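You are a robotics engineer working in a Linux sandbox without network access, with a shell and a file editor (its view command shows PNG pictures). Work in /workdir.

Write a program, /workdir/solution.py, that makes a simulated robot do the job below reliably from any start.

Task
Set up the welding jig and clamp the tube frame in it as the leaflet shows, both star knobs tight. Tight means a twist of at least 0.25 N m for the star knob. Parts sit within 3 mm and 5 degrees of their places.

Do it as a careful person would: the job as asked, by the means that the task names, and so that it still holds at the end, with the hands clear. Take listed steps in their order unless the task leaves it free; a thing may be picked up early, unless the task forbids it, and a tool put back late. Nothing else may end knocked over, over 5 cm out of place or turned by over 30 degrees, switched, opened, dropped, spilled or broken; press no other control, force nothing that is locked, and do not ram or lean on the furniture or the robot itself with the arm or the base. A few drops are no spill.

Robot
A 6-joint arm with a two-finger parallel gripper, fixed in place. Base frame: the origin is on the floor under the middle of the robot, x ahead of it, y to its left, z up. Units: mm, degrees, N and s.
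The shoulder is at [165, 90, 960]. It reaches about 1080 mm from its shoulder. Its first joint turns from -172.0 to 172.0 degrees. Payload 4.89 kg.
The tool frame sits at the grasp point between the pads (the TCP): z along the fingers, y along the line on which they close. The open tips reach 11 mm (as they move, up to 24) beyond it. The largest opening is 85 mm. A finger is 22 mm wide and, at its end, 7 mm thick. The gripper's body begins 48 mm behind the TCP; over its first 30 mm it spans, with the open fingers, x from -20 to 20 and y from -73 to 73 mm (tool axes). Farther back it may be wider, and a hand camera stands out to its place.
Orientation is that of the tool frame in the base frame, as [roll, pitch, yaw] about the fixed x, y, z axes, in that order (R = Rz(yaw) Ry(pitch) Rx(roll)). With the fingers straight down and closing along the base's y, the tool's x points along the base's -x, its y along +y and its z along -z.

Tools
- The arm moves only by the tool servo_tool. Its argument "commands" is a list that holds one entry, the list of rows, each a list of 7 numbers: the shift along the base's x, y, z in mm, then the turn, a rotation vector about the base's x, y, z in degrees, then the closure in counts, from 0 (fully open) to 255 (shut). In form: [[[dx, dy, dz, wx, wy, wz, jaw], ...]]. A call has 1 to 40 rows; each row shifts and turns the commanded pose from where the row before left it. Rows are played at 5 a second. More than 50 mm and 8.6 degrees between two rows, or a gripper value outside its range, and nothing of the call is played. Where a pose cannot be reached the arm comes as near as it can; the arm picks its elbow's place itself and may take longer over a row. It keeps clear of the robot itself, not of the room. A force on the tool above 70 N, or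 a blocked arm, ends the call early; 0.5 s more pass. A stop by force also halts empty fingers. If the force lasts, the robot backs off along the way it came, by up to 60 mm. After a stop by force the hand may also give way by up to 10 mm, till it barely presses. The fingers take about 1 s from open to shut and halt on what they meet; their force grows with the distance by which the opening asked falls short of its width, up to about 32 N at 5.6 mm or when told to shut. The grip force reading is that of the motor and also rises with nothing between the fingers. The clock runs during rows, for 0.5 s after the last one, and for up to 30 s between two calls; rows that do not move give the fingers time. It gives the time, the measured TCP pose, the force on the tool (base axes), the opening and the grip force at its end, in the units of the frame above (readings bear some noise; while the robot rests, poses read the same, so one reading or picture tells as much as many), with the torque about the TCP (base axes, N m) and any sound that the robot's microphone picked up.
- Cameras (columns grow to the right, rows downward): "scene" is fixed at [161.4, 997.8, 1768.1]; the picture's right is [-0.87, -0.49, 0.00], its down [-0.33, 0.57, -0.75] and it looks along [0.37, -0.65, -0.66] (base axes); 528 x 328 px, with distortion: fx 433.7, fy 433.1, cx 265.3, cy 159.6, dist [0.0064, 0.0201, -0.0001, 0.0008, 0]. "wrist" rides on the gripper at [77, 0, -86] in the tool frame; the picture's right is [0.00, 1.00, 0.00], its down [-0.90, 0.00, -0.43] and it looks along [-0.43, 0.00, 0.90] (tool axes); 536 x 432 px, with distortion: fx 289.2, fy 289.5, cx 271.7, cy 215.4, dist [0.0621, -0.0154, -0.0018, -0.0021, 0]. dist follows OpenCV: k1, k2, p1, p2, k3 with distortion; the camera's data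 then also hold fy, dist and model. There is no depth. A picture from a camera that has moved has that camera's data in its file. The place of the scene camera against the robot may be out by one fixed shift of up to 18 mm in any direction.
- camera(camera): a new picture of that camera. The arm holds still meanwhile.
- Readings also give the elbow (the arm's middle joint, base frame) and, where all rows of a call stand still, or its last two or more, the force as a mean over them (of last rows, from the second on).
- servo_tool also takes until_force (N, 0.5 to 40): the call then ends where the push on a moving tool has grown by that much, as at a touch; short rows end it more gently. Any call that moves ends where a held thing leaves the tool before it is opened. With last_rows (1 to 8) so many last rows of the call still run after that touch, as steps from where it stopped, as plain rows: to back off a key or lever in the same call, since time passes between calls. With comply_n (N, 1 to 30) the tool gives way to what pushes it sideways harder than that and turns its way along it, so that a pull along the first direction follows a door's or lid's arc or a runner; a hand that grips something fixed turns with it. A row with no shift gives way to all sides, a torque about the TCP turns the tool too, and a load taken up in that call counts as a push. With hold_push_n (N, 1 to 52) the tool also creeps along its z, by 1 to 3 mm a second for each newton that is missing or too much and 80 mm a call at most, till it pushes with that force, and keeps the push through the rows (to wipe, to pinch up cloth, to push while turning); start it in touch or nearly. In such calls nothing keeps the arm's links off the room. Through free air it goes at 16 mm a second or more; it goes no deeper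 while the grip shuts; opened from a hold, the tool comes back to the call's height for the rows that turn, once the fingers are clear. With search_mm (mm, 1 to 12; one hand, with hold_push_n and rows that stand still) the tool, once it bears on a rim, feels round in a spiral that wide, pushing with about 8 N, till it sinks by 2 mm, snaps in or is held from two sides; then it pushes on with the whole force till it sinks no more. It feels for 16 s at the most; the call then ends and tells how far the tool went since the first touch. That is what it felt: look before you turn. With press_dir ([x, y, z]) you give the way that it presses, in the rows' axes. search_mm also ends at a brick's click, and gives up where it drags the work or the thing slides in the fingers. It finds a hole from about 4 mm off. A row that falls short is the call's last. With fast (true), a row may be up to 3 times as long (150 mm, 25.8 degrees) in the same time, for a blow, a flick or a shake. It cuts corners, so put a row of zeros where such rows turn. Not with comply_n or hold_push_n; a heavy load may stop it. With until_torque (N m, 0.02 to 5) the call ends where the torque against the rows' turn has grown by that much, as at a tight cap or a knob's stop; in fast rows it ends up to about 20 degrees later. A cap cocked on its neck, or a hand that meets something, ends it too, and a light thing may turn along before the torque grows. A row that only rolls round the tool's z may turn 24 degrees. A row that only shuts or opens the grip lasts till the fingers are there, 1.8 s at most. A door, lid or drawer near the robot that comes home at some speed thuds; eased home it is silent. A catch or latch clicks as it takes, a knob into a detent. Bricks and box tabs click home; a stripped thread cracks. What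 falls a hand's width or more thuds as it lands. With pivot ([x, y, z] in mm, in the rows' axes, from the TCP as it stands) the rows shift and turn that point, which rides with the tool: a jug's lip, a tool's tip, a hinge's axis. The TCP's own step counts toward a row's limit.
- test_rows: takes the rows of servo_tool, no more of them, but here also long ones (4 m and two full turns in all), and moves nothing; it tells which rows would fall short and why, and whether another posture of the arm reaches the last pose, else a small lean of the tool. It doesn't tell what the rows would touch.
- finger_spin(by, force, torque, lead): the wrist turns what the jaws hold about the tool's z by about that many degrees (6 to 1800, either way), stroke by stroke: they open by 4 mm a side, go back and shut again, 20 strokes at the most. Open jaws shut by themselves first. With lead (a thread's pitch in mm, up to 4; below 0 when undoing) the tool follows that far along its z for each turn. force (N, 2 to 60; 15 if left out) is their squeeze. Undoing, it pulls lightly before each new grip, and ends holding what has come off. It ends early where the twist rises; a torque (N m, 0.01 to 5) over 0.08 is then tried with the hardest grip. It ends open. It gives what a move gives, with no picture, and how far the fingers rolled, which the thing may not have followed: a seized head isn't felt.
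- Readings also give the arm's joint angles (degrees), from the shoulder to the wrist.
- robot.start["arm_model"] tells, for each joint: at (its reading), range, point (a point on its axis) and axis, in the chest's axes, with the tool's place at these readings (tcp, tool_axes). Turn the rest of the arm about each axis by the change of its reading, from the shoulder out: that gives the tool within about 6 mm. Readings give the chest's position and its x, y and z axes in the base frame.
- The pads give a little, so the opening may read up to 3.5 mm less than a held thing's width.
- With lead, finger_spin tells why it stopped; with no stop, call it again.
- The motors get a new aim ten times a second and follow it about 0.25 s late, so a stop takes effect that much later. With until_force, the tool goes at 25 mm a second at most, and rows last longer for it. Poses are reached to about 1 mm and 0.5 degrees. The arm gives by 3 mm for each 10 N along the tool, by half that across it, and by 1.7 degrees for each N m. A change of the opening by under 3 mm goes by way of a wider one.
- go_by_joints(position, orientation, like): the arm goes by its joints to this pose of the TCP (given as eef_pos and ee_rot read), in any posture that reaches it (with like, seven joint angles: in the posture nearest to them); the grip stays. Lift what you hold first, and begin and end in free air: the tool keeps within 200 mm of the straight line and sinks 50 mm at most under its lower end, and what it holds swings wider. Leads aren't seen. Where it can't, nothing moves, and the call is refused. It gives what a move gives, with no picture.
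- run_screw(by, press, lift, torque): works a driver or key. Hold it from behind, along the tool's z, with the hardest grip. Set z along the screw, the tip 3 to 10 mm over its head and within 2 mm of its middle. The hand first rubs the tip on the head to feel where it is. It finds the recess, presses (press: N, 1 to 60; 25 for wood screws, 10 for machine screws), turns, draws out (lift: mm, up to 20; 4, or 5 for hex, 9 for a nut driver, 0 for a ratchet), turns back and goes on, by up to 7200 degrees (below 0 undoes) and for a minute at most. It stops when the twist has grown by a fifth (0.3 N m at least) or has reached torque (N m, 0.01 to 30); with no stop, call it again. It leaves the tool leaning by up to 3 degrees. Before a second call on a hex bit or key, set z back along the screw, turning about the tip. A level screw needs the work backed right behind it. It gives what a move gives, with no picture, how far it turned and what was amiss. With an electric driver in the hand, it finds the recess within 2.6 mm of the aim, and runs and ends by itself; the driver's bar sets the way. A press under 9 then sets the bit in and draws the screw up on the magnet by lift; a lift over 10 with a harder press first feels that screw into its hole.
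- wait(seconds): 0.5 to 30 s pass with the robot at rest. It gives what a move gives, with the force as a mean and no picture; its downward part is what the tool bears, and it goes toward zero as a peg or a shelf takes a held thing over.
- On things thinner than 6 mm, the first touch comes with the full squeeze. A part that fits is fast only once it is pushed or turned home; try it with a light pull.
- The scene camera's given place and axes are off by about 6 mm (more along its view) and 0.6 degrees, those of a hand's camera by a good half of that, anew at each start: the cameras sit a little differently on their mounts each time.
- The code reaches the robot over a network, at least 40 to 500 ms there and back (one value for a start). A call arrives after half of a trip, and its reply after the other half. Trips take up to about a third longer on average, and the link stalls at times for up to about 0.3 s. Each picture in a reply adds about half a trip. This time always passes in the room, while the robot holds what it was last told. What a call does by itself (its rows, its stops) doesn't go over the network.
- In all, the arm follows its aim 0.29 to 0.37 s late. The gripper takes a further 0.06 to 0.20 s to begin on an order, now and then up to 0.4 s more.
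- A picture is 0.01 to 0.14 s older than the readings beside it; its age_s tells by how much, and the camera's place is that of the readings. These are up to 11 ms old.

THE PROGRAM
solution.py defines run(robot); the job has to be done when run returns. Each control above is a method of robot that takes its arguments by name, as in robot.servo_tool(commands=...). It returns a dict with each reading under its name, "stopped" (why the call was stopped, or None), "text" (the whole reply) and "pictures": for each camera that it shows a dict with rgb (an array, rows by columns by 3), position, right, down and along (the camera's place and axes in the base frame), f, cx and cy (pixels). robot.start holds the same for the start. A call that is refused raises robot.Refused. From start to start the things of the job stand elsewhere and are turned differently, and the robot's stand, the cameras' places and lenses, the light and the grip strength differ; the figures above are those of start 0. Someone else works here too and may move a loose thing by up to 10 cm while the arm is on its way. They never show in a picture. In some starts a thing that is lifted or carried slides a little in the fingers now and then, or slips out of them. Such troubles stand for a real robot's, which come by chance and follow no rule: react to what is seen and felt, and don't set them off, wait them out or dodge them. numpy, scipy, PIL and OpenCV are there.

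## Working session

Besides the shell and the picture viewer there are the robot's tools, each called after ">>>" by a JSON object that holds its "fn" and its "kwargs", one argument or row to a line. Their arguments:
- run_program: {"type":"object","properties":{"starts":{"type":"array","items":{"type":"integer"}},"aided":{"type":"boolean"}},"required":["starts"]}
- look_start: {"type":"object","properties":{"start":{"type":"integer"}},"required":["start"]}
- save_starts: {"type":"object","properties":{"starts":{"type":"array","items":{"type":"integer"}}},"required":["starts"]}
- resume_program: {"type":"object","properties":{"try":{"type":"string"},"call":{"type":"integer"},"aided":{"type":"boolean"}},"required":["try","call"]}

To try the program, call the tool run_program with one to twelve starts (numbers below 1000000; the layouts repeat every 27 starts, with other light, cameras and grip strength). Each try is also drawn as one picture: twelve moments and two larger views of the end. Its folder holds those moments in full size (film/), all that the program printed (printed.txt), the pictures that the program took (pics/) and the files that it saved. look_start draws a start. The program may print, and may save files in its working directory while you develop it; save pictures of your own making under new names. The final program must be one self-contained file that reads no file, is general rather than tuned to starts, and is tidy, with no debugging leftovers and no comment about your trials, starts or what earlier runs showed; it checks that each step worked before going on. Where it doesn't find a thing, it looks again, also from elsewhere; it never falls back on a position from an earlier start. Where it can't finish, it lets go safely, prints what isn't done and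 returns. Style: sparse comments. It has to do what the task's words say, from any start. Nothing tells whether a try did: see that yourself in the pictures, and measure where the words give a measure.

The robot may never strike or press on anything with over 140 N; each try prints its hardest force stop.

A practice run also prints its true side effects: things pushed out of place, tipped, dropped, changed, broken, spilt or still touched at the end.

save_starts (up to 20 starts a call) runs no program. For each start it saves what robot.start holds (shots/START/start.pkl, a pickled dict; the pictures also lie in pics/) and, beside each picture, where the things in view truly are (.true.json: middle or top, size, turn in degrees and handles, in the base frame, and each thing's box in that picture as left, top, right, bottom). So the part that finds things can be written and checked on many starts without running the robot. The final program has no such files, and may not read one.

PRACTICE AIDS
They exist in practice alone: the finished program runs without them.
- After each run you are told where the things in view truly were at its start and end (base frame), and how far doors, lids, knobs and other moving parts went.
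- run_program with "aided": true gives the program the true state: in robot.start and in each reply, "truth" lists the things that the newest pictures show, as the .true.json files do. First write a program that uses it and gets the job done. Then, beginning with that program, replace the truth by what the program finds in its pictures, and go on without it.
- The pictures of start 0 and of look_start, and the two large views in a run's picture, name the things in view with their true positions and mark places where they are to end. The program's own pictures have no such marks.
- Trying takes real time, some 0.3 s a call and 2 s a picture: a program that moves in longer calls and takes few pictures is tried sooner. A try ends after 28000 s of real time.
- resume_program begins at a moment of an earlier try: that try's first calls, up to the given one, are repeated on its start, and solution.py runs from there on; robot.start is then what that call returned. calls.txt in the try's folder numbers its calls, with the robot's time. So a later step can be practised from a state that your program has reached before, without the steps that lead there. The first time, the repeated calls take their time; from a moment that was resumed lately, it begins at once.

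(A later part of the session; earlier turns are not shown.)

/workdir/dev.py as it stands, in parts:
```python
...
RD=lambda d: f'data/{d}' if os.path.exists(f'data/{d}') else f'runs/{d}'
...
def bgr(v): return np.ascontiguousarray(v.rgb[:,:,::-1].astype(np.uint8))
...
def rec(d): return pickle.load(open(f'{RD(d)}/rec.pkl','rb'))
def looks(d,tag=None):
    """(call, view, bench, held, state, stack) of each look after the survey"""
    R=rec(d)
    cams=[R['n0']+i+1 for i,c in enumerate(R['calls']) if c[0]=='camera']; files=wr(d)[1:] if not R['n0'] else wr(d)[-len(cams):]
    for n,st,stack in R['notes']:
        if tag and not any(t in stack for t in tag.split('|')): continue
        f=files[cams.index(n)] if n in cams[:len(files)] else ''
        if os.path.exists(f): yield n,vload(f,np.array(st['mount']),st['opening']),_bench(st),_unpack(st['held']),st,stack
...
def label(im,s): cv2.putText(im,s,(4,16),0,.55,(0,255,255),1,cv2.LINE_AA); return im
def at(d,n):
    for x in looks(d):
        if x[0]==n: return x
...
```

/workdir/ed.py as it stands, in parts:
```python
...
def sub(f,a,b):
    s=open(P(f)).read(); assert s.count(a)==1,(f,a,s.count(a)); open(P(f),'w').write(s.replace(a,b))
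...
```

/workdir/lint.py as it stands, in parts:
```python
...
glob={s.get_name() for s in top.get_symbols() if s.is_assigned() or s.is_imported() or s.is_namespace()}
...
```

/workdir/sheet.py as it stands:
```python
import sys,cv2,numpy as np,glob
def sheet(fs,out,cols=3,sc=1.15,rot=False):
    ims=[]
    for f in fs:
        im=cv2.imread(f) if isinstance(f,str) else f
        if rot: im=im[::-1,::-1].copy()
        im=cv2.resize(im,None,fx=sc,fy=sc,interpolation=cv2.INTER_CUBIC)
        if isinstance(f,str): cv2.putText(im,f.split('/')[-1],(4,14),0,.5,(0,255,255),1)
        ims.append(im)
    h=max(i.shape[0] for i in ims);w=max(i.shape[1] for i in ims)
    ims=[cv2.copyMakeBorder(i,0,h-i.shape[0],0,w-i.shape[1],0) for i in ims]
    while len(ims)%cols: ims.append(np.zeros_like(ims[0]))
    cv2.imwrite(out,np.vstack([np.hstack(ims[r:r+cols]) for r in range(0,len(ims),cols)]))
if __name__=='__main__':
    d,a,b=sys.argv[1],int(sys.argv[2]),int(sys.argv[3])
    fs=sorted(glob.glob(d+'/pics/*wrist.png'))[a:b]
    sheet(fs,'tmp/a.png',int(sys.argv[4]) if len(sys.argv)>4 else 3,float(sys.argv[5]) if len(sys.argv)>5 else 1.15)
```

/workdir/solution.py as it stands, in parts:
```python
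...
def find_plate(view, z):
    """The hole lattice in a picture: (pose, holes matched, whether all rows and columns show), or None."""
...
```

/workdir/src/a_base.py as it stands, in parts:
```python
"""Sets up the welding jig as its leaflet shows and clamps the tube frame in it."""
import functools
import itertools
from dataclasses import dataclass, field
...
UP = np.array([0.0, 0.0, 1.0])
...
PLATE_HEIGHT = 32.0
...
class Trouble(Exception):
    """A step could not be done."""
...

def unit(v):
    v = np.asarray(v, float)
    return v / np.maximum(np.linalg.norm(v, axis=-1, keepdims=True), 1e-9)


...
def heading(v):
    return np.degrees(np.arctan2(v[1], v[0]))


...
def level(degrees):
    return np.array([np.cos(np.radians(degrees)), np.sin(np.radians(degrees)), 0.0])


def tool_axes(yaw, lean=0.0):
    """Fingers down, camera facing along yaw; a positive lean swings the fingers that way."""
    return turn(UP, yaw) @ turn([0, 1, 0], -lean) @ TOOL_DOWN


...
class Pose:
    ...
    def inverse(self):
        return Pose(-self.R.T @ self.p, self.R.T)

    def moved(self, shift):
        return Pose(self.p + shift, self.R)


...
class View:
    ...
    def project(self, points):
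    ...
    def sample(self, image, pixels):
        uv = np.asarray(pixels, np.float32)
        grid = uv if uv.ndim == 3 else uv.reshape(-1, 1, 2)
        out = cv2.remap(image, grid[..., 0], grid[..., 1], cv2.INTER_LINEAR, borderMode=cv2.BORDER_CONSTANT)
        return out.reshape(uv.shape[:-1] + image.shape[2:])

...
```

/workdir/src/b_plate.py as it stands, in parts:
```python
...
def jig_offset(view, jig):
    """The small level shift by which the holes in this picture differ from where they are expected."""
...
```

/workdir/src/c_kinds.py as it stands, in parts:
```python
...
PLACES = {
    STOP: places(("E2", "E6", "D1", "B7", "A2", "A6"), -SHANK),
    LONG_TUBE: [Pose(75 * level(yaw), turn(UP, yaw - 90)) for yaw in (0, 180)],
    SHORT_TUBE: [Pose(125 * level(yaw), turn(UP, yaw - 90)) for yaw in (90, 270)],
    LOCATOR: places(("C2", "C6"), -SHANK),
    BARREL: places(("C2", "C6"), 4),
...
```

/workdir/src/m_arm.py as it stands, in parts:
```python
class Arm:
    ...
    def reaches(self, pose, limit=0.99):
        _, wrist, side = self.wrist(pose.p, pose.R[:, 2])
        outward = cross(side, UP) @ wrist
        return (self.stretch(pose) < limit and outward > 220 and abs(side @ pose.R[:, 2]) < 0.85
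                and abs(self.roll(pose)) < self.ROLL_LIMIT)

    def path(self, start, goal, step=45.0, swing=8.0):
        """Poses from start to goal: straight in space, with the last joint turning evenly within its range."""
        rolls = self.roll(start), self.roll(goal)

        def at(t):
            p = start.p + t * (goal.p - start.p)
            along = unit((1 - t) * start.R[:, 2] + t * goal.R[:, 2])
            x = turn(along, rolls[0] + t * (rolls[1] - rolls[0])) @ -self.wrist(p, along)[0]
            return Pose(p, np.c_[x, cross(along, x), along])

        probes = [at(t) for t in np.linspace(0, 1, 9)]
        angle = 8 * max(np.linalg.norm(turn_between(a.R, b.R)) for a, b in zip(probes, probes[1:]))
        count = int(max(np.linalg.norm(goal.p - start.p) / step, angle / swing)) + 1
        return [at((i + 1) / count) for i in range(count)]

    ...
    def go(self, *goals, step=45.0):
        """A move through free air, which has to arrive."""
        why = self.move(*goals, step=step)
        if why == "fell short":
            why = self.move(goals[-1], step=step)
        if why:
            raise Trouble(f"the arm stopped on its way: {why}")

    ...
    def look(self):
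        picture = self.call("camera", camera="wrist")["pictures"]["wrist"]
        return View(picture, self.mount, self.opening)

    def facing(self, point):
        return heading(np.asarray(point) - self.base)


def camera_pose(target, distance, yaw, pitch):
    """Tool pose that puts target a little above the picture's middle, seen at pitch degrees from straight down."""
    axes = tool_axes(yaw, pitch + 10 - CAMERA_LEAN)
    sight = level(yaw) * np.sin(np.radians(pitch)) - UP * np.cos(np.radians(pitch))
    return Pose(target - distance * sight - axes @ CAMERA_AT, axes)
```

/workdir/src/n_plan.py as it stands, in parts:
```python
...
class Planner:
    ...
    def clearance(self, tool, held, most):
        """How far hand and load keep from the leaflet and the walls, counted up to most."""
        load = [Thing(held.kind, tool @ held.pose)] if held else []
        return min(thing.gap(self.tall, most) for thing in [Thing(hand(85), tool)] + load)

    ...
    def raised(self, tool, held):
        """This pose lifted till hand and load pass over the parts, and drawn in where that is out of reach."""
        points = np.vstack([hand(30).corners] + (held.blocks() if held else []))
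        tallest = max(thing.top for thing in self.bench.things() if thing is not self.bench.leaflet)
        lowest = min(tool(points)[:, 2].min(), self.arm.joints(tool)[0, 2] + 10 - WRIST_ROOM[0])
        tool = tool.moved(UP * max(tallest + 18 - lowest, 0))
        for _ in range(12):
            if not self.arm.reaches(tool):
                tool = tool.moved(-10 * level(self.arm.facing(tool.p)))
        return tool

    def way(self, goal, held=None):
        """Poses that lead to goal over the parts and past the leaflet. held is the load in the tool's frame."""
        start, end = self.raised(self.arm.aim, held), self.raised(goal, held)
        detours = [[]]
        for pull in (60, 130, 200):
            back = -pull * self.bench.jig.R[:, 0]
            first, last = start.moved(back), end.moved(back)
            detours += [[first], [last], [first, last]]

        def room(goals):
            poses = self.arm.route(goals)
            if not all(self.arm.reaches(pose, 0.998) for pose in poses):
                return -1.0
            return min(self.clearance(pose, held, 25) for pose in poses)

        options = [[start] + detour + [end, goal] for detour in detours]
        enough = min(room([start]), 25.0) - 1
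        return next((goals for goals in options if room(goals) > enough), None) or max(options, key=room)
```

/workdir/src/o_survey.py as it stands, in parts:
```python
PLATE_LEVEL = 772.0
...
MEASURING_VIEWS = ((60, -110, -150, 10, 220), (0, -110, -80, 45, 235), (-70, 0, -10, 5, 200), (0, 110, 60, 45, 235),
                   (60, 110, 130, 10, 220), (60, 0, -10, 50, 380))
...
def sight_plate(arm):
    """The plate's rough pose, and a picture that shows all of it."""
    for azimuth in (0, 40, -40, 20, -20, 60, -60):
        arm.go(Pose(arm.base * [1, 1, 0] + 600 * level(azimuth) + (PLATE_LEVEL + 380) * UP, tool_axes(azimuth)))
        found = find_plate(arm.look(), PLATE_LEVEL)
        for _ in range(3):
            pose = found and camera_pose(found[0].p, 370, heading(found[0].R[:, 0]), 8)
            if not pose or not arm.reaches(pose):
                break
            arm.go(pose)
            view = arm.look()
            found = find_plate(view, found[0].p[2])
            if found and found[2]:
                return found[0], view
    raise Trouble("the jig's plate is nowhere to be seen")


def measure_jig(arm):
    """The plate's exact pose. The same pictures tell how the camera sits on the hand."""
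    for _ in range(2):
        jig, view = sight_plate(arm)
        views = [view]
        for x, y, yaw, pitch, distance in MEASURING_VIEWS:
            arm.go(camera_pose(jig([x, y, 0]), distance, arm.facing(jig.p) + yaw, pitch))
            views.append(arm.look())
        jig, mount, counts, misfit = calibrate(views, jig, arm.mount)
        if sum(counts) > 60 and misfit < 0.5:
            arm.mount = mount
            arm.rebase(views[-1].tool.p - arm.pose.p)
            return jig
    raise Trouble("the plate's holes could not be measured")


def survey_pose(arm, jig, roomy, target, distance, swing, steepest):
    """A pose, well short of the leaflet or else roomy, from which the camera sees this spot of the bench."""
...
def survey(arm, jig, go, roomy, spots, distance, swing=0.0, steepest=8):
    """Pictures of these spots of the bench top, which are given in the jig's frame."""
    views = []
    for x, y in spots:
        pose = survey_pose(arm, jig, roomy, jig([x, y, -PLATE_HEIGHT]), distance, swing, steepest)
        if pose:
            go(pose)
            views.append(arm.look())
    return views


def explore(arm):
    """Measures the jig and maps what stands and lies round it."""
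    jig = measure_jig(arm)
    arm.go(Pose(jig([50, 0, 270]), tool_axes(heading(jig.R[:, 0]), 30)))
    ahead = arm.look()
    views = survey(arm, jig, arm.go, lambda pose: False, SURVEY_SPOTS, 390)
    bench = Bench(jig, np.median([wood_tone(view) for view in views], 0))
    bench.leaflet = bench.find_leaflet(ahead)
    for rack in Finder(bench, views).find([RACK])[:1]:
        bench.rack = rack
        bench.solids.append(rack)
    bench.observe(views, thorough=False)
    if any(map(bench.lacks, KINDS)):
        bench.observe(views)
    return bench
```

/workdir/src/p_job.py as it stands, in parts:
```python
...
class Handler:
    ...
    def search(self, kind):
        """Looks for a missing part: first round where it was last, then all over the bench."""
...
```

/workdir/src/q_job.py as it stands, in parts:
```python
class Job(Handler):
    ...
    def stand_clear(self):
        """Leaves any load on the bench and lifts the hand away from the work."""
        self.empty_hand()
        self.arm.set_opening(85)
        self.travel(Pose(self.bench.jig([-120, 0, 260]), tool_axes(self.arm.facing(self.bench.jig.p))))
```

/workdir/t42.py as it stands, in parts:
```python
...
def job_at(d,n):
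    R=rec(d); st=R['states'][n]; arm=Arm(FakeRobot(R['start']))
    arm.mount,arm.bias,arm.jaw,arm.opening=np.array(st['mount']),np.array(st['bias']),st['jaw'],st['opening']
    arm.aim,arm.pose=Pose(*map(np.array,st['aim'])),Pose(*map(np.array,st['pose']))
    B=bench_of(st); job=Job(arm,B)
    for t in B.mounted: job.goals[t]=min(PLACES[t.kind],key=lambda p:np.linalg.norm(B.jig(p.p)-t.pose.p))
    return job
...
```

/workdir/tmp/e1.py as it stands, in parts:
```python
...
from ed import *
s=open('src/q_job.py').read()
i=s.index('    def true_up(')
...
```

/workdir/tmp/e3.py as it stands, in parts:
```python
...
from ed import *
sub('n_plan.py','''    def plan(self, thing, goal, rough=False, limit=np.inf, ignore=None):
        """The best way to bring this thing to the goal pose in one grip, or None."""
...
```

```bash
cd /workdir && python - <<'EOF'
from ed import *
sub('a_base.py','import functools\n','import contextlib\nimport functools\n')
sub('a_base.py','''def unit(v):''','''class OutOfReach(Trouble):
    """The arm could not come all the way to a pose."""


def unit(v):''')
sub('m_arm.py','''    def path(self, start''','''    def within_reach(self, pose):
        """This pose, drawn in or pushed out on its level where it is too far or too near for the arm."""
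        outward = level(self.facing(pose.p))
        return next(filter(self.reaches, (pose.moved(far * outward) for far in sorted(range(-120, 121, 10), key=abs))), pose)

    def path(self, start''')
sub('m_arm.py','''            raise Trouble(f"the arm stopped on its way: {why}")''','''            raise (OutOfReach if why == "fell short" else Trouble)(f"the arm stopped on its way: {why}")''')
sub('m_arm.py','''    def facing(self, point):''','''    def look_from(self, pose, go=None):
        """A picture from this pose, or from as near to it as the arm can come."""
        with contextlib.suppress(OutOfReach):
            (go or self.go)(self.within_reach(pose))
        return self.look()

    def facing(self, point):''')
sub('n_plan.py','''        """This pose lifted till hand and load pass over the parts, and drawn in where that is out of reach."""''','''        """This pose lifted till hand and load pass over the parts."""''')
sub('n_plan.py','''        tool = tool.moved(UP * max(tallest + 18 - lowest, 0))
        for _ in range(12):
            if not self.arm.reaches(tool):
                tool = tool.moved(-10 * level(self.arm.facing(tool.p)))
        return tool
''','''        return self.arm.within_reach(tool.moved(UP * max(tallest + 18 - lowest, 0)))
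''')
sub('n_plan.py','''        """Poses that lead to goal over the parts and past the leaflet. held is the load in the tool's frame."""
        start, end = self.raised(self.arm.aim, held), self.raised(goal, held)
        detours = [[]]
        for pull in (60, 130, 200):
            back = -pull * self.bench.jig.R[:, 0]
            first, last = start.moved(back), end.moved(back)
''','''        """Poses that lead to goal over the parts and past the leaflet.

        held is the load in the tool's frame; it is not carried along the bench's front edge.
        """
        start, end = self.raised(self.arm.aim, held), self.raised(goal, held)
        inward = self.bench.jig.R[:, 0]
        too_near = (self.bench.jig.p - start.p) @ inward - 40
        detours = [[start.moved(too_near * inward)], []] if held and 20 < too_near < np.linalg.norm(end.p - start.p) else [[]]
        for pull in (60, 130, 200):
            first, last = start.moved(-pull * inward), end.moved(-pull * inward)
''')
sub('o_survey.py','''        arm.go(Pose(arm.base * [1, 1, 0] + 600 * level(azimuth) + (PLATE_LEVEL + 380) * UP, tool_axes(azimuth)))
        found = find_plate(arm.look(), PLATE_LEVEL)
''','''        view = arm.look_from(Pose(arm.base * [1, 1, 0] + 600 * level(azimuth) + (PLATE_LEVEL + 380) * UP, tool_axes(azimuth)))
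        found = find_plate(view, PLATE_LEVEL)
''')
sub('o_survey.py','''            arm.go(pose)
            view = arm.look()
''','''            view = arm.look_from(pose)
''')
sub('o_survey.py','''        views = [view]
        for x, y, yaw, pitch, distance in MEASURING_VIEWS:
            arm.go(camera_pose(jig([x, y, 0]), distance, arm.facing(jig.p) + yaw, pitch))
            views.append(arm.look())
''','''        views = [view] + [arm.look_from(camera_pose(jig([x, y, 0]), distance, arm.facing(jig.p) + yaw, pitch))
                          for x, y, yaw, pitch, distance in MEASURING_VIEWS]
''')
sub('o_survey.py','''    views = []
    for x, y in spots:
        pose = survey_pose(arm, jig, roomy, jig([x, y, -PLATE_HEIGHT]), distance, swing, steepest)
        if pose:
            go(pose)
            views.append(arm.look())
    return views
''','''    poses = [survey_pose(arm, jig, roomy, jig([x, y, -PLATE_HEIGHT]), distance, swing, steepest) for x, y in spots]
    return [arm.look_from(pose, go) for pose in poses if pose]
''')
sub('o_survey.py','''    arm.go(Pose(jig([50, 0, 270]), tool_axes(heading(jig.R[:, 0]), 30)))
    ahead = arm.look()
''','''    ahead = arm.look_from(Pose(jig([50, 0, 270]), tool_axes(heading(jig.R[:, 0]), 30)))
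''')
sub('q_job.py','jig([-120, 0, 260])','jig([-40, 0, 260])')
EOF
python build.py && python lint.py solution.py | grep -v "unused local"; python build.py dev; cat > t53.py <<'EOF'
from dev import *
from t42 import job_at
for d in sorted(glob.glob('runs/01[3-69]_*')):
    d=d.split('/')[1]
    try: R=rec(d); job=job_at(d,min(R['states']))
    except Exception as e: continue
    arm,jig=job.arm,job.bench.jig
    P=[camera_pose(jig([x, y, 0]), distance, arm.facing(jig.p) + yaw, pitch) for x, y, yaw, pitch, distance in MEASURING_VIEWS]+[Pose(jig([50, 0, 270]), tool_axes(heading(jig.R[:, 0]), 30)),Pose(jig([-40, 0, 260]), tool_axes(arm.facing(jig.p)))]
    o=[(int(round(np.linalg.norm(arm.within_reach(p).p-p.p))) if arm.reaches(arm.within_reach(p)) else 'X') for p in P]
    if any(o) or job.planner.clearance(P[-1],None,100)<100: print(d,o,job.planner.clearance(P[-1],None,100))
EOF
timeout 500 python t53.py
```

```text
UNDEFINED self top 462
lines 2072
013_start22 [0, 0, 0, 0, 0, 70, 0, 0] 100
013_start7 [0, 0, 0, 0, 0, 20, 0, 0] 100
015_start28 [0, 0, 0, 0, 0, 50, 0, 0] 100
016_start26 [0, 0, 0, 0, 0, 80, 0, 0] 100
016_start34 [0, 0, 0, 0, 0, 20, 0, 0] 100
019_start107 [0, 0, 0, 0, 0, 90, 0, 0] 100
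019_start109 [0, 0, 0, 0, 0, 50, 0, 0] 100
```

>>> {"fn": "run_program", "kwargs": {
  "starts": [103,107]
}}

```text
start 103: the program ran to its end; ended at 1560 s after 722 calls; force stops 0; side effects: none; picture: runs/020_start103/film.png
truly, at the start (base frame, mm): stop pin middle [733.0, 203.0, 766.0], turned -15.0 degrees; stop pin middle [665.0, -2.0, 752.0], turned -138.0 degrees; stop pin middle [812.0, 130.0, 766.0], turned 74.0 degrees; stop pin middle [779.0, 21.0, 766.0], turned -152.0 degrees; stop pin middle [566.0, 531.0, 766.0], turned 86.0 degrees; stop pin middle [337.0, 202.0, 766.0], turned 176.0 degrees; long frame tube middle [242.0, 569.0, 752.0], turned 34.0 degrees; short frame tube middle [78.0, 610.0, 752.0], turned 30.0 degrees; locating pin middle [539.0, -21.0, 773.0], turned -75.0 degrees; hinge barrel middle [432.0, 166.0, 751.0], turned -107.0 degrees; bridge clamp middle [663.0, 183.0, 746.0], turned 57.0 degrees; thick washer middle [632.0, 363.0, 745.0], turned 165.0 degrees; long frame tube middle [162.0, 601.0, 752.0], turned 44.0 degrees; short frame tube middle [-30.0, 716.0, 752.0], turned 22.0 degrees; locating pin middle [723.0, -12.0, 773.0], turned -30.0 degrees; hinge barrel middle [690.0, 23.0, 751.0], turned -44.0 degrees
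truly, at the end (base frame, mm): stop pin middle [530.0, 390.0, 776.0], turned 15.0 degrees; stop pin middle [389.0, 247.0, 776.0], turned -115.0 degrees; stop pin middle [318.0, 531.0, 776.0], turned 121.0 degrees; stop pin middle [460.0, 247.0, 776.0], turned -122.0 degrees; stop pin middle [389.0, 531.0, 776.0], turned 101.0 degrees; stop pin middle [247.0, 389.0, 776.0], turned -152.0 degrees; long frame tube middle [335.0, 336.0, 784.0], turned 135.0 degrees; short frame tube middle [300.0, 478.0, 784.0], turned 45.0 degrees; locating pin middle [318.0, 460.0, 783.0], turned 79.0 degrees; hinge barrel middle [318.0, 460.0, 786.0], turned -93.0 degrees; bridge clamp middle [353.0, 424.0, 803.0], turned 135.0 degrees; thick washer middle [354.0, 424.0, 814.0], turned -166.0 degrees; long frame tube middle [442.0, 443.0, 784.0], turned -45.0 degrees; short frame tube middle [478.0, 301.0, 784.0], turned -135.0 degrees; locating pin middle [459.0, 318.0, 783.0], turned -58.0 degrees; hinge barrel middle [459.0, 317.0, 786.0], turned -76.0 degrees
The frame is clamped in the jig and both knobs are tight.
calls 722 cpu 68

start 107: the program ran to its end; ended at 1489 s after 630 calls; force stops 0; side effects: none; picture: runs/020_start107/film.png
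truly, at the start (base frame, mm): stop pin middle [691.0, -57.0, 766.0], turned 23.0 degrees; stop pin middle [390.0, 26.0, 766.0], turned -39.0 degrees; stop pin middle [788.0, -229.0, 766.0], turned -97.0 degrees; stop pin middle [711.0, 15.0, 766.0], turned 146.0 degrees; stop pin middle [547.0, -330.0, 766.0], turned 30.0 degrees; stop pin middle [384.0, -90.0, 766.0], turned -95.0 degrees; long frame tube middle [591.0, 340.0, 752.0], turned -6.0 degrees; short frame tube middle [401.0, 390.0, 752.0], turned -86.0 degrees; locating pin middle [833.0, -265.0, 773.0], turned -100.0 degrees; hinge barrel middle [557.0, -109.0, 751.0], turned -156.0 degrees; bridge clamp middle [603.0, -396.0, 746.0], turned 95.0 degrees; thick washer middle [760.0, -170.0, 745.0], turned -170.0 degrees; long frame tube middle [718.0, 486.0, 752.0], turned 15.0 degrees; short frame tube middle [612.0, 600.0, 752.0], turned 25.0 degrees; locating pin middle [684.0, -229.0, 773.0], turned -16.0 degrees; hinge barrel middle [724.0, 82.0, 751.0], turned 162.0 degrees
truly, at the end (base frame, mm): stop pin middle [500.0, -50.0, 776.0], turned -7.0 degrees; stop pin middle [450.0, 200.0, 776.0], turned -23.0 degrees; stop pin middle [650.0, 0.0, 776.0], turned -82.0 degrees; stop pin middle [650.0, 200.0, 776.0], turned 163.0 degrees; stop pin middle [600.0, 250.0, 776.0], turned 93.0 degrees; stop pin middle [450.0, 0.0, 776.0], turned -47.0 degrees; long frame tube middle [625.0, 101.0, 784.0], turned -90.0 degrees; short frame tube middle [550.0, -26.0, 784.0], turned 180.0 degrees; locating pin middle [550.0, 0.0, 783.0], turned -160.0 degrees; hinge barrel middle [550.0, -1.0, 786.0], turned 24.0 degrees; bridge clamp middle [551.0, 51.0, 803.0], turned 91.0 degrees; thick washer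 middle [550.0, 50.0, 814.0], turned -155.0 degrees; long frame tube middle [475.0, 100.0, 784.0], turned 90.0 degrees; short frame tube middle [550.0, 224.0, 784.0], turned 0.0 degrees; locating pin middle [550.0, 200.0, 783.0], turned 103.0 degrees; hinge barrel middle [550.0, 200.0, 786.0], turned -108.0 degrees
The frame is clamped in the jig and both knobs are tight.
calls 630 cpu 57
```

```bash
cd /workdir; python summ.py 020 | cut -c1-900; cat > tl.sh <<'EOF'
grep -E "true_up|seat_on_jig|< errors|> errors|> nudge|> mount|jig_offset" runs/$1/log.txt | cut -c1-110 | awk '{printf "%s%s", ($1==p? " | " : "\n"), ($1==p? substr($0,length($1)+2) : $0); p=$1}' | sed 's/< jig_offset/jo/; s/< seat_on_jig/q/; s/> errors//; s/< errors/E/' | cut -c1-150 | grep -E "\|  ${2:-short} tube"
EOF
bash tl.sh 020_start107; ls runs/020_start107/pics | head -3; cat dev.py
```

```text
020_start103 found 20 119sto-2 142shift stop pin 162+stop pin@[693,269,752]ax[0.86,-0,0]q0.99 162shift stop pin 183+stop pin@[678,281,766]q1.00 n n 275forget long tube 275!long tube is not at its place 275recount 277reclaim long tube [-75.0, 0.0, 0.0] 283+long tube@[342,403,784]q0.71 289+long tube@[340,402,784]~q0.81 289shift long tube 314+long tube@[225,621,752]q0.98 n n n n n 475loc18>-9 n 580bri14>-0 604bri15>0 END [0.1, 0.8, 0.5, 1.3, 0.1, 0.5] 

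020_start107 found 20 49sto-2 125sto-2 n n 226+short tube@[656,666,752]q0.67 226!fingers missed short tube n n n 279!short tube does not sit in its place 279take_off short tube 282forget short tube 287low-3 296+short tube@[678,358,752]q0.69 n n n 482bri14>-0 504bri14>-0 n END [0.4, 1.3, 1.3, 0.3, 0.6, 0.7] 

246 jo [0.25, -0.2, 0.0] | q 0.92 |  short tube@[537.7, 229.9, 784.7] | E [12.87, 8.05] | > nudge short tube@[537.7, 229.9, 784.7]
257 jo [0.12, 0.04, 0.0] | q 0.83 |  short tube@[552.3, 224.2, 784.7] | E [2.99, 0.23] | > nudge short tube@[552.3, 224.2, 784.7]
267 jo [-0.16, 0.09, 0.0] | q 0.86 |  short tube@[544.1, 223.9, 784.7] | E [5.26, 0.44] | > nudge short tube@[544.1, 223.9, 784.7]
279 jo [0.28, -0.07, 0.0] | q 0.90 |  short tube@[553.2, 224.0, 784.7] | E [3.84, 0.07] | ! true_up the short tube does not sit in its place
319 jo [0.34, -0.02, 0.0] | q 0.92 |  short tube@[539.4, 228.7, 784.7] | E [10.80, 8.03] | > nudge short tube@[539.4, 228.7, 784.7]
332 jo [0.09, -0.07, 0.0] | q 0.87 |  short tube@[549.4, 224.0, 784.7] | E [0.53, 0.03] | > mount short tube [-0.0, -125.0, 0.0]
352 jo [-0.48, -0.01, 0.0] | q 0.92 |  short tube@[560.7, -30.9, 784.7] | E [12.21, 7.94] | > nudge short tube@[560.7, -30.9, 784.7]
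367 jo [-0.32, 0.19, 0.0] | q 0.80 |  short tube@[550.1, -25.8, 784.7] | E [0.40, 0.19] | > true_up long tube@[624.2, 99.4, 784.7] 1.80
385 jo [0.01, 0.08, 0.0] | q 0.82 |  short tube@[549.8, 224.1, 784.7] | E [0.66, 0.06] | > mount locating pin [0.0, 100.0, -20.0]
460 jo [0.33, -0.06, 0.0] | q 0.82 |  short tube@[550.1, 224.1, 784.7] | E [0.83, 0.03] | > true_up short tube@[550.1, -25.8, 784.7] 1.80
463 jo [-0.38, -0.17, 0.0] | q 0.86 |  short tube@[550.0, -25.7, 784.7] | E [0.37, 0.25] | > mount bridge clamp [0.0, 50.0, 25.0]
568 jo [-0.11, -0.04, 0.0] | q 0.87 |  short tube@[550.6, 223.9, 784.7] | E [1.33, 0.12] | > true_up short tube@[550.0, -25.7, 784.7] 1.80
570 jo [-0.42, -0.03, 0.0] | q 0.89 |  short tube@[549.8, -25.8, 784.7] | E [0.28, 0.22] | > true_up bridge clamp@[549.5, 149.5, 803.9] 1.80
623 jo [0.43, -0.0, 0.0] | q 0.88 |  short tube@[550.6, 224.1, 784.7] | E [1.29, 0.20] | > true_up short tube@[549.8, -25.8, 784.7] 1.80
625 jo [-0.37, 0.11, 0.0] | q 0.90 |  short tube@[549.8, -25.8, 784.7] | E [0.33, 0.19] | > true_up bridge clamp@[549.5, 149.5, 802.2] 1.80
000_scene.json
000_scene.png
000_wrist.json
import glob,pickle,json,cv2,numpy as np,time
for _f in sorted(glob.glob('/workdir/src/[a-y]_*.py')): exec(compile(open(_f).read(),_f,'exec'))
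from sheet import sheet
import os
RD=lambda d: f'data/{d}' if os.path.exists(f'data/{d}') else f'runs/{d}'
def tool_of(r): return Pose(np.array(r['eef_pos'],float),Rotation.from_euler('xyz',r['ee_rot'],degrees=True).as_matrix())
def pload(f):
    c=json.load(open(f.replace('.png','.json'))); c['rgb']=cv2.imread(f)[:,:,::-1].copy(); return c
def vload(f,mount=np.zeros(6),opening=85): return View(pload(f),mount,opening)
def wr(d): return sorted(glob.glob(f'{RD(d)}/pics/*wrist.png'),key=lambda f:int(f.split('/')[-1].split('_')[0]))
def bgr(v): return np.ascontiguousarray(v.rgb[:,:,::-1].astype(np.uint8))
def cont(im,m,c=(0,255,0)): cv2.drawContours(im,cv2.findContours(m.astype(np.uint8),cv2.RETR_LIST,cv2.CHAIN_APPROX_NONE)[0],-1,c,1); return im
def load_survey(d):
    L=pickle.load(open(f'{RD(d)}/log.pkl','rb'))
    return Pose(L['jig'][0],turn(UP,L['jig'][1])),[vload(f,L['mount']) for f in wr(d)[-18:]],L
SURV=[d.split('/')[-1] for d in sorted(glob.glob('data/010_*'))]
TN={'stop pin':'stop pin','long tube':'long frame tube','short tube':'short frame tube','locating pin':'locating pin','hinge barrel':'hinge barrel','bridge clamp':'bridge clamp','washer':'thick washer','star knob':'star knob'}
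def overlay(v,things,c=(0,255,0)):
    im=cv2.resize(bgr(v),None,fx=2,fy=2,interpolation=cv2.INTER_CUBIC)
    for t in things:
        if v.frames(t.cloud()).any():
            for p in t.outline(v,3)[1]:
                q=(p*2+.5).round().astype(int)
                if 0<=q[0]<im.shape[1]-1 and 0<=q[1]<im.shape[0]-1: im[q[1]:q[1]+2,q[0]:q[0]+2]=c
    return im
_t=open('/workdir/devtail.py').read()
exec(_t[_t.index('def _unpack'):_t.index('_REC = None')])
def rec(d): return pickle.load(open(f'{RD(d)}/rec.pkl','rb'))
def looks(d,tag=None):
    """(call, view, bench, held, state, stack) of each look after the survey"""
    R=rec(d)
    cams=[R['n0']+i+1 for i,c in enumerate(R['calls']) if c[0]=='camera']; files=wr(d)[1:] if not R['n0'] else wr(d)[-len(cams):]
    for n,st,stack in R['notes']:
        if tag and not any(t in stack for t in tag.split('|')): continue
        f=files[cams.index(n)] if n in cams[:len(files)] else ''
        if os.path.exists(f): yield n,vload(f,np.array(st['mount']),st['opening']),_bench(st),_unpack(st['held']),st,stack
def crop(im,c,w,h):
    x,y=int(np.clip(c[0]-w//2,0,im.shape[1]-w)),int(np.clip(c[1]-h//2,0,im.shape[0]-h)); return im[y:y+h,x:x+w].copy()
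def label(im,s): cv2.putText(im,s,(4,16),0,.55,(0,255,255),1,cv2.LINE_AA); return im
def at(d,n):
    for x in looks(d):
        if x[0]==n: return x
def evid(B,v,c):
    m=B.evidence(v)[c]; return cv2.cvtColor(((m+1)*127).astype(np.uint8),cv2.COLOR_GRAY2BGR)
def half(im): return cv2.resize(im,None,fx=.5,fy=.5,interpolation=cv2.INTER_AREA)
def truth(d):
    k=int(d.split('start')[1])%27; T={}
    for f in glob.glob(f'shots/{k}/pics/*.true.json')+glob.glob(f'shots/{k+27}/pics/*.true.json'):
        for t in json.load(open(f))['things']: T[(t['name'],round(t['centre'][0]/8),round(t['centre'][1]/8))]=t
    return list(T.values())
def terr(t,T):
    c=[np.linalg.norm((t.centre-x['centre'])[:2]) for x in T if x['name']==TN[t.kind.name]]
    return min(c) if c else -1
def survey_views(d):
    R=rec(d); st=R['states'][min(R['states'])]; n=min(R['states'])
    k=sum(c[0]=='camera' for c in R['calls'][:n]); return [vload(f,np.array(st['mount'])) for f in wr(d)[1:k+1]],_bench(st)

import re
def events(d):
    """each observe call of a run: dict(n, what, views (lazy), bench (lazy), target, result)"""
    R=rec(d); cams=[R['n0']+i+1 for i,c in enumerate(R['calls']) if c[0]=='camera']; files=dict(zip(cams,wr(d)[1:]))
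    notes={n:(st,stack) for n,st,stack in R['notes']}
    out=[];pend=[];ctx=None
    for l in open(RD(d)+'/log.txt'):
        n,_,r=l.strip().partition(' ')
        if not n.isdigit(): continue
        n=int(n)
        if r.startswith(('> study','> inspect','> search')): ctx=r[2:]; pend=[]
        elif r=='cam': pend.append(n)
        elif r.startswith('< observe') and pend and pend[-1] in notes:
            what=ctx.split()[0]; m=re.match(r'\w+ ([a-z ]+)@\[([^\]]*)\]',ctx)
            out.append(dict(d=d,n=n,what=what,cams=[(k,files[k],notes[k][0]) for k in pend if k in notes],target=m and (m[1],np.array(eval(m[2]))),result=r[10:]))
            pend=[]
            if what=='study': ctx='search'
    return out
def setup(e):
    V=[vload(f,np.array(st['mount']),st['opening']) for _,f,st in e['cams']]; B=_bench(e['cams'][-1][2]); focus=None
    if e['target']:
        c=[t for t in B.loose if t.kind.name==e['target'][0] and np.linalg.norm(t.centre-e['target'][1])<1]
        if c: focus=c[0]
        if c and e['what']=='study': B.loose.remove(focus)
    return V,B,focus
def event(d,n): return next(e for e in events(d) if e['n']==n)
show,bench_of,unpack=_show,_bench,_unpack
```

```bash
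cd /workdir && bash tl.sh 020_start103 '(long|short)' | head -12; awk '$1>=250 && $1<=277' runs/020_start103/log.txt | cut -c1-200 | grep -v "^[0-9]* cam"; awk '$1>=246 && $1<=279' runs/020_start107/log.txt | cut -c1-200 | grep -E "j253"
```

```text
227 jo [-0.08, -0.14, 0.0] | q 0.95 |  long tube@[440.1, 440.3, 784.6] | E [1.85, 0.17] | > nudge long tube@[440.1, 440.3, 784.6]
241 jo [-0.15, -0.31, 0.0] | q 0.95 |  long tube@[441.6, 441.6, 784.6] | E [0.37, 0.01] | > mount long tube [-75.0, 0.0, 0.0]
263 jo [-0.14, -0.25, 0.0] | q 0.95 |  long tube@[338.1, 337.0, 784.6] | E [3.26, 0.02] | > nudge long tube@[338.1, 337.0, 784.6]
316 jo [0.06, -0.09, 0.0] | q 0.95 |  long tube@[441.6, 441.7, 784.6] | E [0.39, 0.01] | > mount long tube [-75.0, 0.0, 0.0]
336 jo [-0.12, -0.2, 0.0] | q 0.95 |  long tube@[338.1, 336.1, 784.6] | E [2.97, 0.18] | > nudge long tube@[338.1, 336.1, 784.6]
353 jo [-0.2, -0.1, 0.0] | q 0.95 |  long tube@[335.2, 335.6, 784.6] | E [0.02, 0.19] | > mount short tube [0.0, 125.0, 0.0]
375 jo [0.03, -0.31, 0.0] | q 0.92 |  short tube@[288.3, 472.9, 784.6] | E [12.29, 7.88] | > nudge short tube@[288.3, 472.9, 784.6]
386 jo [-0.09, -0.17, 0.0] | q 0.84 |  short tube@[298.2, 474.6, 784.6] | E [2.96, 0.00] | > nudge short tube@[298.2, 474.6, 784.6]
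399 jo [-0.1, -0.38, 0.0] | q 0.88 |  short tube@[302.1, 478.8, 784.6] | E [2.87, 0.29] | > nudge short tube@[302.1, 478.8, 784.6]
411 jo [-0.35, -0.32, 0.0] | q 0.90 |  short tube@[299.8, 477.4, 784.6] | E [0.33, 0.25] | > mount short tube [-0.0, -125.0, 0.0]
437 jo [0.02, -0.09, 0.0] | q 0.92 |  short tube@[489.4, 304.8, 784.6] | E [13.63, 7.89] | > nudge short tube@[489.4, 304.8, 784.6]
452 jo [0.0, -0.29, 0.0] | q 0.87 |  short tube@[477.8, 301.0, 784.6] | E [1.43, 0.41] | > true_up long tube@[441.6, 441.7, 784.6] 1.80
250 servo n2 d[0.0, 0.0, 0.0] j253  -> t448 [241.3, 568.7, 767.8] [-179.9, -0.1, -145.5] F[0.1, 0.8, -0.5] M[-0.07, 0.14, 0.01] o24.9 
250 < grip True
250 < take plan(c2.5 t0,0 w25 o39,33)
250 > insert plan(c2.5 t0,0 w25 o39,33)
251 servo n22 d[96.3, -231.2, 84.1] j253  -> t453 [338.0, 336.2, 851.4] [179.8, -0.2, -45.2] F[-0.3, 0.4, -2.8] M[0.02, -0.01, 0.01] o24.9 
251 > aim_load plan(c2.5 t0,0 w25 o39,33)
252 < jig_offset [-0.1, -0.26, 0.0]
252 < aim_load [336.8, 337.1, 800.0]
252 > lower [336.8, 337.1, 800.0] 34 12
253 servo n2 d[-0.3, 0.4, -17.8] j253 until_force=8 -> t455 [337.4, 338.6, 834.1] [179.8, -0.2, -45.2] F[0.3, 0.4, -2.5] M[0.02, -0.02, 0.01] o24.9 
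254 servo n2 d[0.1, -1.3, -0.3] j253  -> t456 [338.0, 337.0, 833.9] [-180.0, 0.3, -44.8] F[0.2, -0.4, -2.4] M[0.02, 0.03, -0.03] o24.9 
255 servo n2 d[-0.5, 0.3, -0.1] j253  -> t457 [336.8, 337.4, 834.0] [-180.0, 0.3, -44.8] F[0.0, 0.5, -2.6] M[0.0, 0.02, 0.01] o24.9 
256 servo n2 d[0.7, -0.1, -0.2] j253  -> t458 [337.5, 336.4, 833.5] [179.8, -0.4, -45.3] F[0.5, 0.0, -2.9] M[0.04, 0.0, -0.02] o24.9 
257 servo n2 d[-0.0, 0.9, 0.3] j253  -> t459 [337.7, 337.4, 833.8] [-179.8, -0.2, -44.8] F[-0.2, -0.1, -2.9] M[0.0, 0.0, -0.04] o24.9 
258 servo n19 d[-0.2, -0.1, -46.0] j253 until_force=8 -> t463 [338.6, 336.7, 800.3] [180.0, 0.2, -44.8] F[-0.6, -0.3, -2.8] M[-0.03, -0.04, -0.01] o24.9 stopped in row 17: the force on the tool change
258 < lower 0.50
258 < insert [336.8, 337.1, 800.0]
258 > enter long tube@[336.9, 337.4, 784.6] [-75.0, 0.0, 0.0]
259 servo n2 d[0.0, 0.0, 0.0] j155  -> t464 [338.7, 336.7, 800.3] [-180.0, 0.2, -45.3] F[-0.5, -0.7, 0.0] M[0.0, 0.0, -0.01] o33.5 
260 servo n3 d[0.1, -0.1, 30.0] j155  -> t466 [337.7, 337.9, 830.8] [-180.0, 0.2, -45.3] F[-0.3, 0.1, -0.4] M[0.03, -0.01, -0.01] o33.5 
261 servo n2 d[0.1, -0.1, 45.0] j155  -> t467 [336.2, 337.8, 876.7] [-180.0, 0.2, -45.3] F[0.6, 0.0, 0.7] M[0.04, -0.02, 0.01] o33.5 
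261 > advance
261 > true_up long tube@[336.9, 337.4, 784.6] 1.20
261 > measure long tube@[336.9, 337.4, 784.6]
262 servo n25 d[-31.5, 31.9, 108.2] j1  -> t473 [304.5, 368.5, 983.6] [180.0, -0.2, 134.9] F[0.4, -0.5, -0.1] M[0.0, 0.0, 0.02] o85.4 
263 < jig_offset [-0.14, -0.25, 0.0]
263 < seat_on_jig 0.95
263 < measure True
263 > errors long tube@[338.1, 337.0, 784.6]
263 < errors [3.26, 0.02]
263 > nudge long tube@[338.1, 337.0, 784.6]
263 > grip long tube@[338.1, 337.0, 784.6] plan(c2.3 t0,0 w25 o39,33)
264 servo n5 d[33.6, -31.8, -106.6] j137  -> t476 [338.2, 336.4, 875.3] [-179.9, 0.1, 135.0] F[-0.3, -0.2, 0.9] M[-0.01, 0.02, 0.01] o39.6 
265 servo n15 d[0.3, 0.4, -74.0] j137 until_force=6 -> t480 [337.3, 337.9, 802.6] [-179.9, 0.1, 135.0] F[-0.1, 0.5, 0.1] M[0.0, 0.0, -0.04] o39.6 
266 servo n2 d[1.5, -0.8, -0.2] j137  -> t481 [339.3, 337.3, 802.8] [-179.9, 0.1, 135.0] F[0.8, -0.4, 0.1] M[-0.03, 0.04, 0.0] o39.6 
267 servo n2 d[0.0, 0.0, 0.0] j253  -> t482 [339.3, 337.4, 802.8] [-179.9, 0.1, 135.0] F[0.7, -0.1, 0.1] M[-0.03, 0.01, 0.02] o0.2 
268 servo n2 d[0.0, 0.0, 0.0] j137  -> t484 [339.3, 337.4, 802.8] [-179.9, 0.1, 135.0] F[0.0, -0.3, 0.2] M[0.02, 0.01, 0.01] o38.9 
269 servo n3 d[0.0, 0.1, 30.0] j137  -> t485 [340.0, 336.8, 834.1] [-179.9, 0.1, 135.0] F[-0.1, -0.5, 0.3] M[-0.01, -0.01, 0.01] o38.9 
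270 servo n2 d[0.0, 0.1, 45.0] j137  -> t486 [339.8, 336.9, 879.5] [-180.0, 0.1, 135.0] F[-0.3, 0.8, -0.7] M[0.0, 0.03, -0.02] o38.9 
270 < grip False
270 > measure long tube@[338.1, 337.0, 784.6]
271 servo n5 d[-32.8, 31.9, 105.4] j1  -> t489 [308.9, 366.9, 982.2] [179.9, -0.1, 135.0] F[-0.1, 0.4, 0.8] M[0.01, -0.01, -0.02] o84.7 
272 wait n0 d[0.0, 0.0, 0.0] j0 seconds=1.0 -> t490 [309.1, 366.8, 982.1] [180.0, -0.1, 135.0] F[-0.4, 0.4, 0.0] M[0.0, -0.04, 0.0] o84.7 
273 < jig_offset [-0.3, -0.23, 0.0]
273 < seat_on_jig 0.33
274 servo n25 d[62.6, -62.5, 1.1] j1  -> t496 [369.6, 306.8, 983.2] [-179.9, -0.1, -44.8] F[-0.1, -0.3, 0.2] M[0.02, 0.01, 0.0] o84.7 
275 < jig_offset [-0.28, 0.02, 0.0]
275 < seat_on_jig 0.29
275 < measure False
275 > forget long tube@[338.1, 337.0, 784.6]
275 ! true_up the long tube is not at its place
275 ! advance the long tube is not at its place
275 > recover
275 > empty_hand
275 > recount
275 > doubt_frame
275 > measure long tube@[441.6, 441.6, 784.6]
276 servo n25 d[40.3, 167.5, 0.6] j1  -> t502 [411.6, 473.7, 983.4] [179.9, -0.1, 135.2] F[-0.2, 0.1, 0.7] M[0.01, -0.01, -0.01] o84.7 
277 < jig_offset [-0.13, 0.04, 0.0]
277 < seat_on_jig 0.95
277 < measure True
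277 > reclaim long tube [-75.0, 0.0, 0.0]
277 > measure long tube@[335.2, 335.6, 784.6]
249 servo n2 d[0.0, 0.0, 0.0] j253  -> t490 [538.1, 229.6, 802.9] [-179.9, 0.1, 172.0] F[-1.1, 0.0, 5.1] M[0.08, 0.31, 0.02] o25.0 
250 servo n7 d[11.7, -5.2, 0.2] j253 until_force=10 -> t492 [549.7, 225.6, 803.3] [-179.9, 0.2, 179.8] F[0.4, -2.4, -0.9] M[-0.06, -0.01, -0.13] o25.0 
251 servo n2 d[0.1, -1.2, -0.4] j253  -> t494 [550.7, 225.0, 803.2] [179.9, 0.0, -179.7] F[0.1, -0.2, 0.2] M[-0.01, -0.1, -0.02] o25.0 
252 servo n2 d[-0.9, -0.6, -0.3] j253  -> t495 [550.0, 224.7, 802.9] [180.0, 0.2, -179.7] F[1.4, -0.9, 2.7] M[-0.04, -0.11, 0.01] o25.0 
261 servo n2 d[0.0, 0.0, 0.0] j253  -> t512 [553.2, 223.7, 802.9] [180.0, -0.1, -179.8] F[0.4, 0.6, 0.2] M[0.01, -0.01, -0.06] o25.3 
262 servo n2 d[-2.9, 0.9, 0.1] j253 until_force=10 -> t513 [550.1, 224.5, 803.1] [180.0, -0.1, -179.8] F[2.9, 0.8, 0.2] M[0.02, -0.11, -0.06] o25.3 
272 servo n2 d[0.0, 0.0, 0.0] j253  -> t532 [544.3, 223.2, 803.2] [-179.9, -0.1, 179.6] F[0.7, 1.6, 1.8] M[0.07, 0.0, -0.01] o25.0 
273 servo n3 d[5.3, 1.4, 0.2] j253 until_force=10 -> t534 [548.7, 224.8, 803.4] [-179.9, -0.1, -179.8] F[-2.0, 0.7, 4.1] M[0.06, 0.28, -0.01] o25.0 
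274 servo n2 d[0.8, -0.4, -0.2] j253  -> t535 [549.6, 224.5, 803.4] [-179.9, -0.1, -179.8] F[-3.3, 1.7, 2.4] M[0.03, -0.21, 0.07] o24.6 
```

```bash
cd /workdir && cat > t54.py <<'EOF'
from dev import *
import sys
ims=[]
for a in sys.argv[1:]:
    d,n=a.split(':'); n,v,B,h,st,stack=at(d,int(n))
    im=cv2.resize(bgr(v),None,fx=1.45,fy=1.45,interpolation=cv2.INTER_CUBIC)
    ims.append(label(im[:,130:650].copy(),a))
while len(ims)%3: ims.append(ims[0]*0)
cv2.imwrite('tmp/a.png',np.vstack([np.hstack(ims[i:i+3]) for i in range(0,len(ims),3)]))
EOF
rm -f tmp/a.png; python t54.py 020_start107:257 020_start107:267 020_start107:279 020_start107:332 020_start103:273 020_start103:275
```

```text
(no output)
```

View /workdir/tmp/a.png

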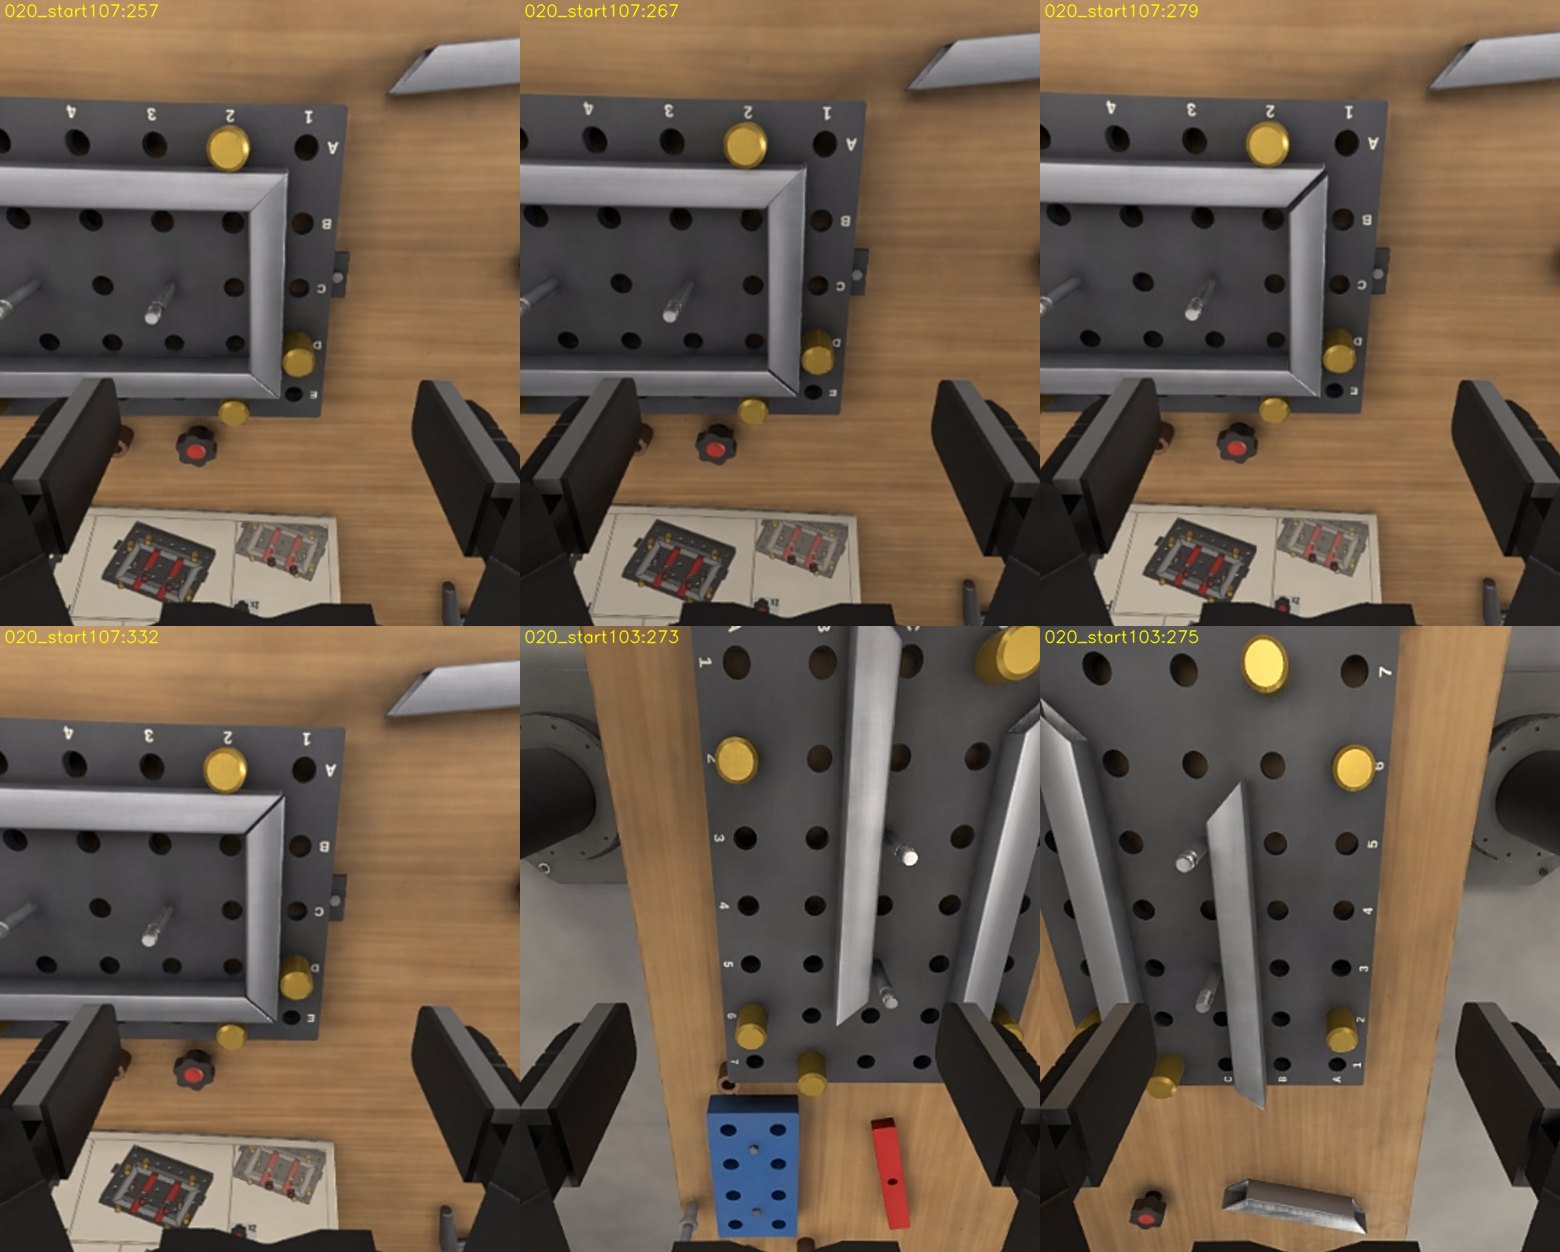

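```bash
cd /workdir && for d in data/* runs/*; do n=$(ls $d/pics 2>/dev/null | wc -l); [ $n -gt 60 ] && echo -n "$d:$n "; done; echo; cat > t55.py <<'EOF'
from dev import *
import sys
tiles=[]
for d in sys.argv[1:]:
    L=open(RD(d)+'/log.txt').read()
    for n,v,B,h,st,stack in looks(d,'measure'):
        m=re.search(rf'\n{n} > errors (short tube)@(\[[^\]]*\])',L)
        if not m: continue
        c=np.array(eval(m[2])); t=min((t for t in B.mounted if t.kind.name==m[1]),key=lambda t:np.linalg.norm(t.centre-c))
        g=B.jig@min(PLACES[t.kind],key=lambda p:np.linalg.norm(B.jig(p.p)-t.pose.p))
        e=g.inverse()(c)
        if abs(e[0])>8: continue
        off=jig_offset(v,B.jig); g=g.moved(off); row=[]
        for s in(-1,1):
            P=np.stack(np.meshgrid(s*74.5+np.arange(-22,22,.25),np.arange(18,-18,-.25),[25.0]),-1)[:,:,0]
            im=np.ascontiguousarray(v.sample(v.rgb,v.project(g(P)))[:,:,::-1].astype(np.uint8))
            for y in(-12.5,-6,6,12.5): cv2.circle(im,(int((s*y+e[0]+22)*4),int((18-y-e[1])*4)),1,(0,0,255),-1)
            us=np.arange(-22,22,.25); P=np.array([[[s*(74.5+y)+u,y+e[1],25] for u in us] for y in np.arange(-7,7.1,1)])
            pr=v.sample(v.rgb,v.project(g(P))).mean((0,2)); pl=np.zeros((60,len(us),3),np.uint8)
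            cv2.polylines(pl,[np.c_[np.arange(len(us)),59-pr/3.6].astype(np.int32)],False,(255,255,255)); pl[:,88]=(0,160,0); pl[:,int((e[0]+22)*4)]=(0,0,255)
            row.append(np.vstack([im,pl]))
        tiles.append(label(np.hstack(row+[row[0][:,:6]*0]),f'{d[-3:]}:{n} {e[0]:.1f}'))
while len(tiles)%4: tiles.append(tiles[0]*0)
cv2.imwrite('tmp/a.png',np.vstack([np.hstack(tiles[i:i+4]) for i in range(0,len(tiles),4)]))
EOF
rm -f tmp/a.png; python t55.py 020_start107 020_start103
```

```text
runs/020_start103:282 runs/020_start107:254 
```

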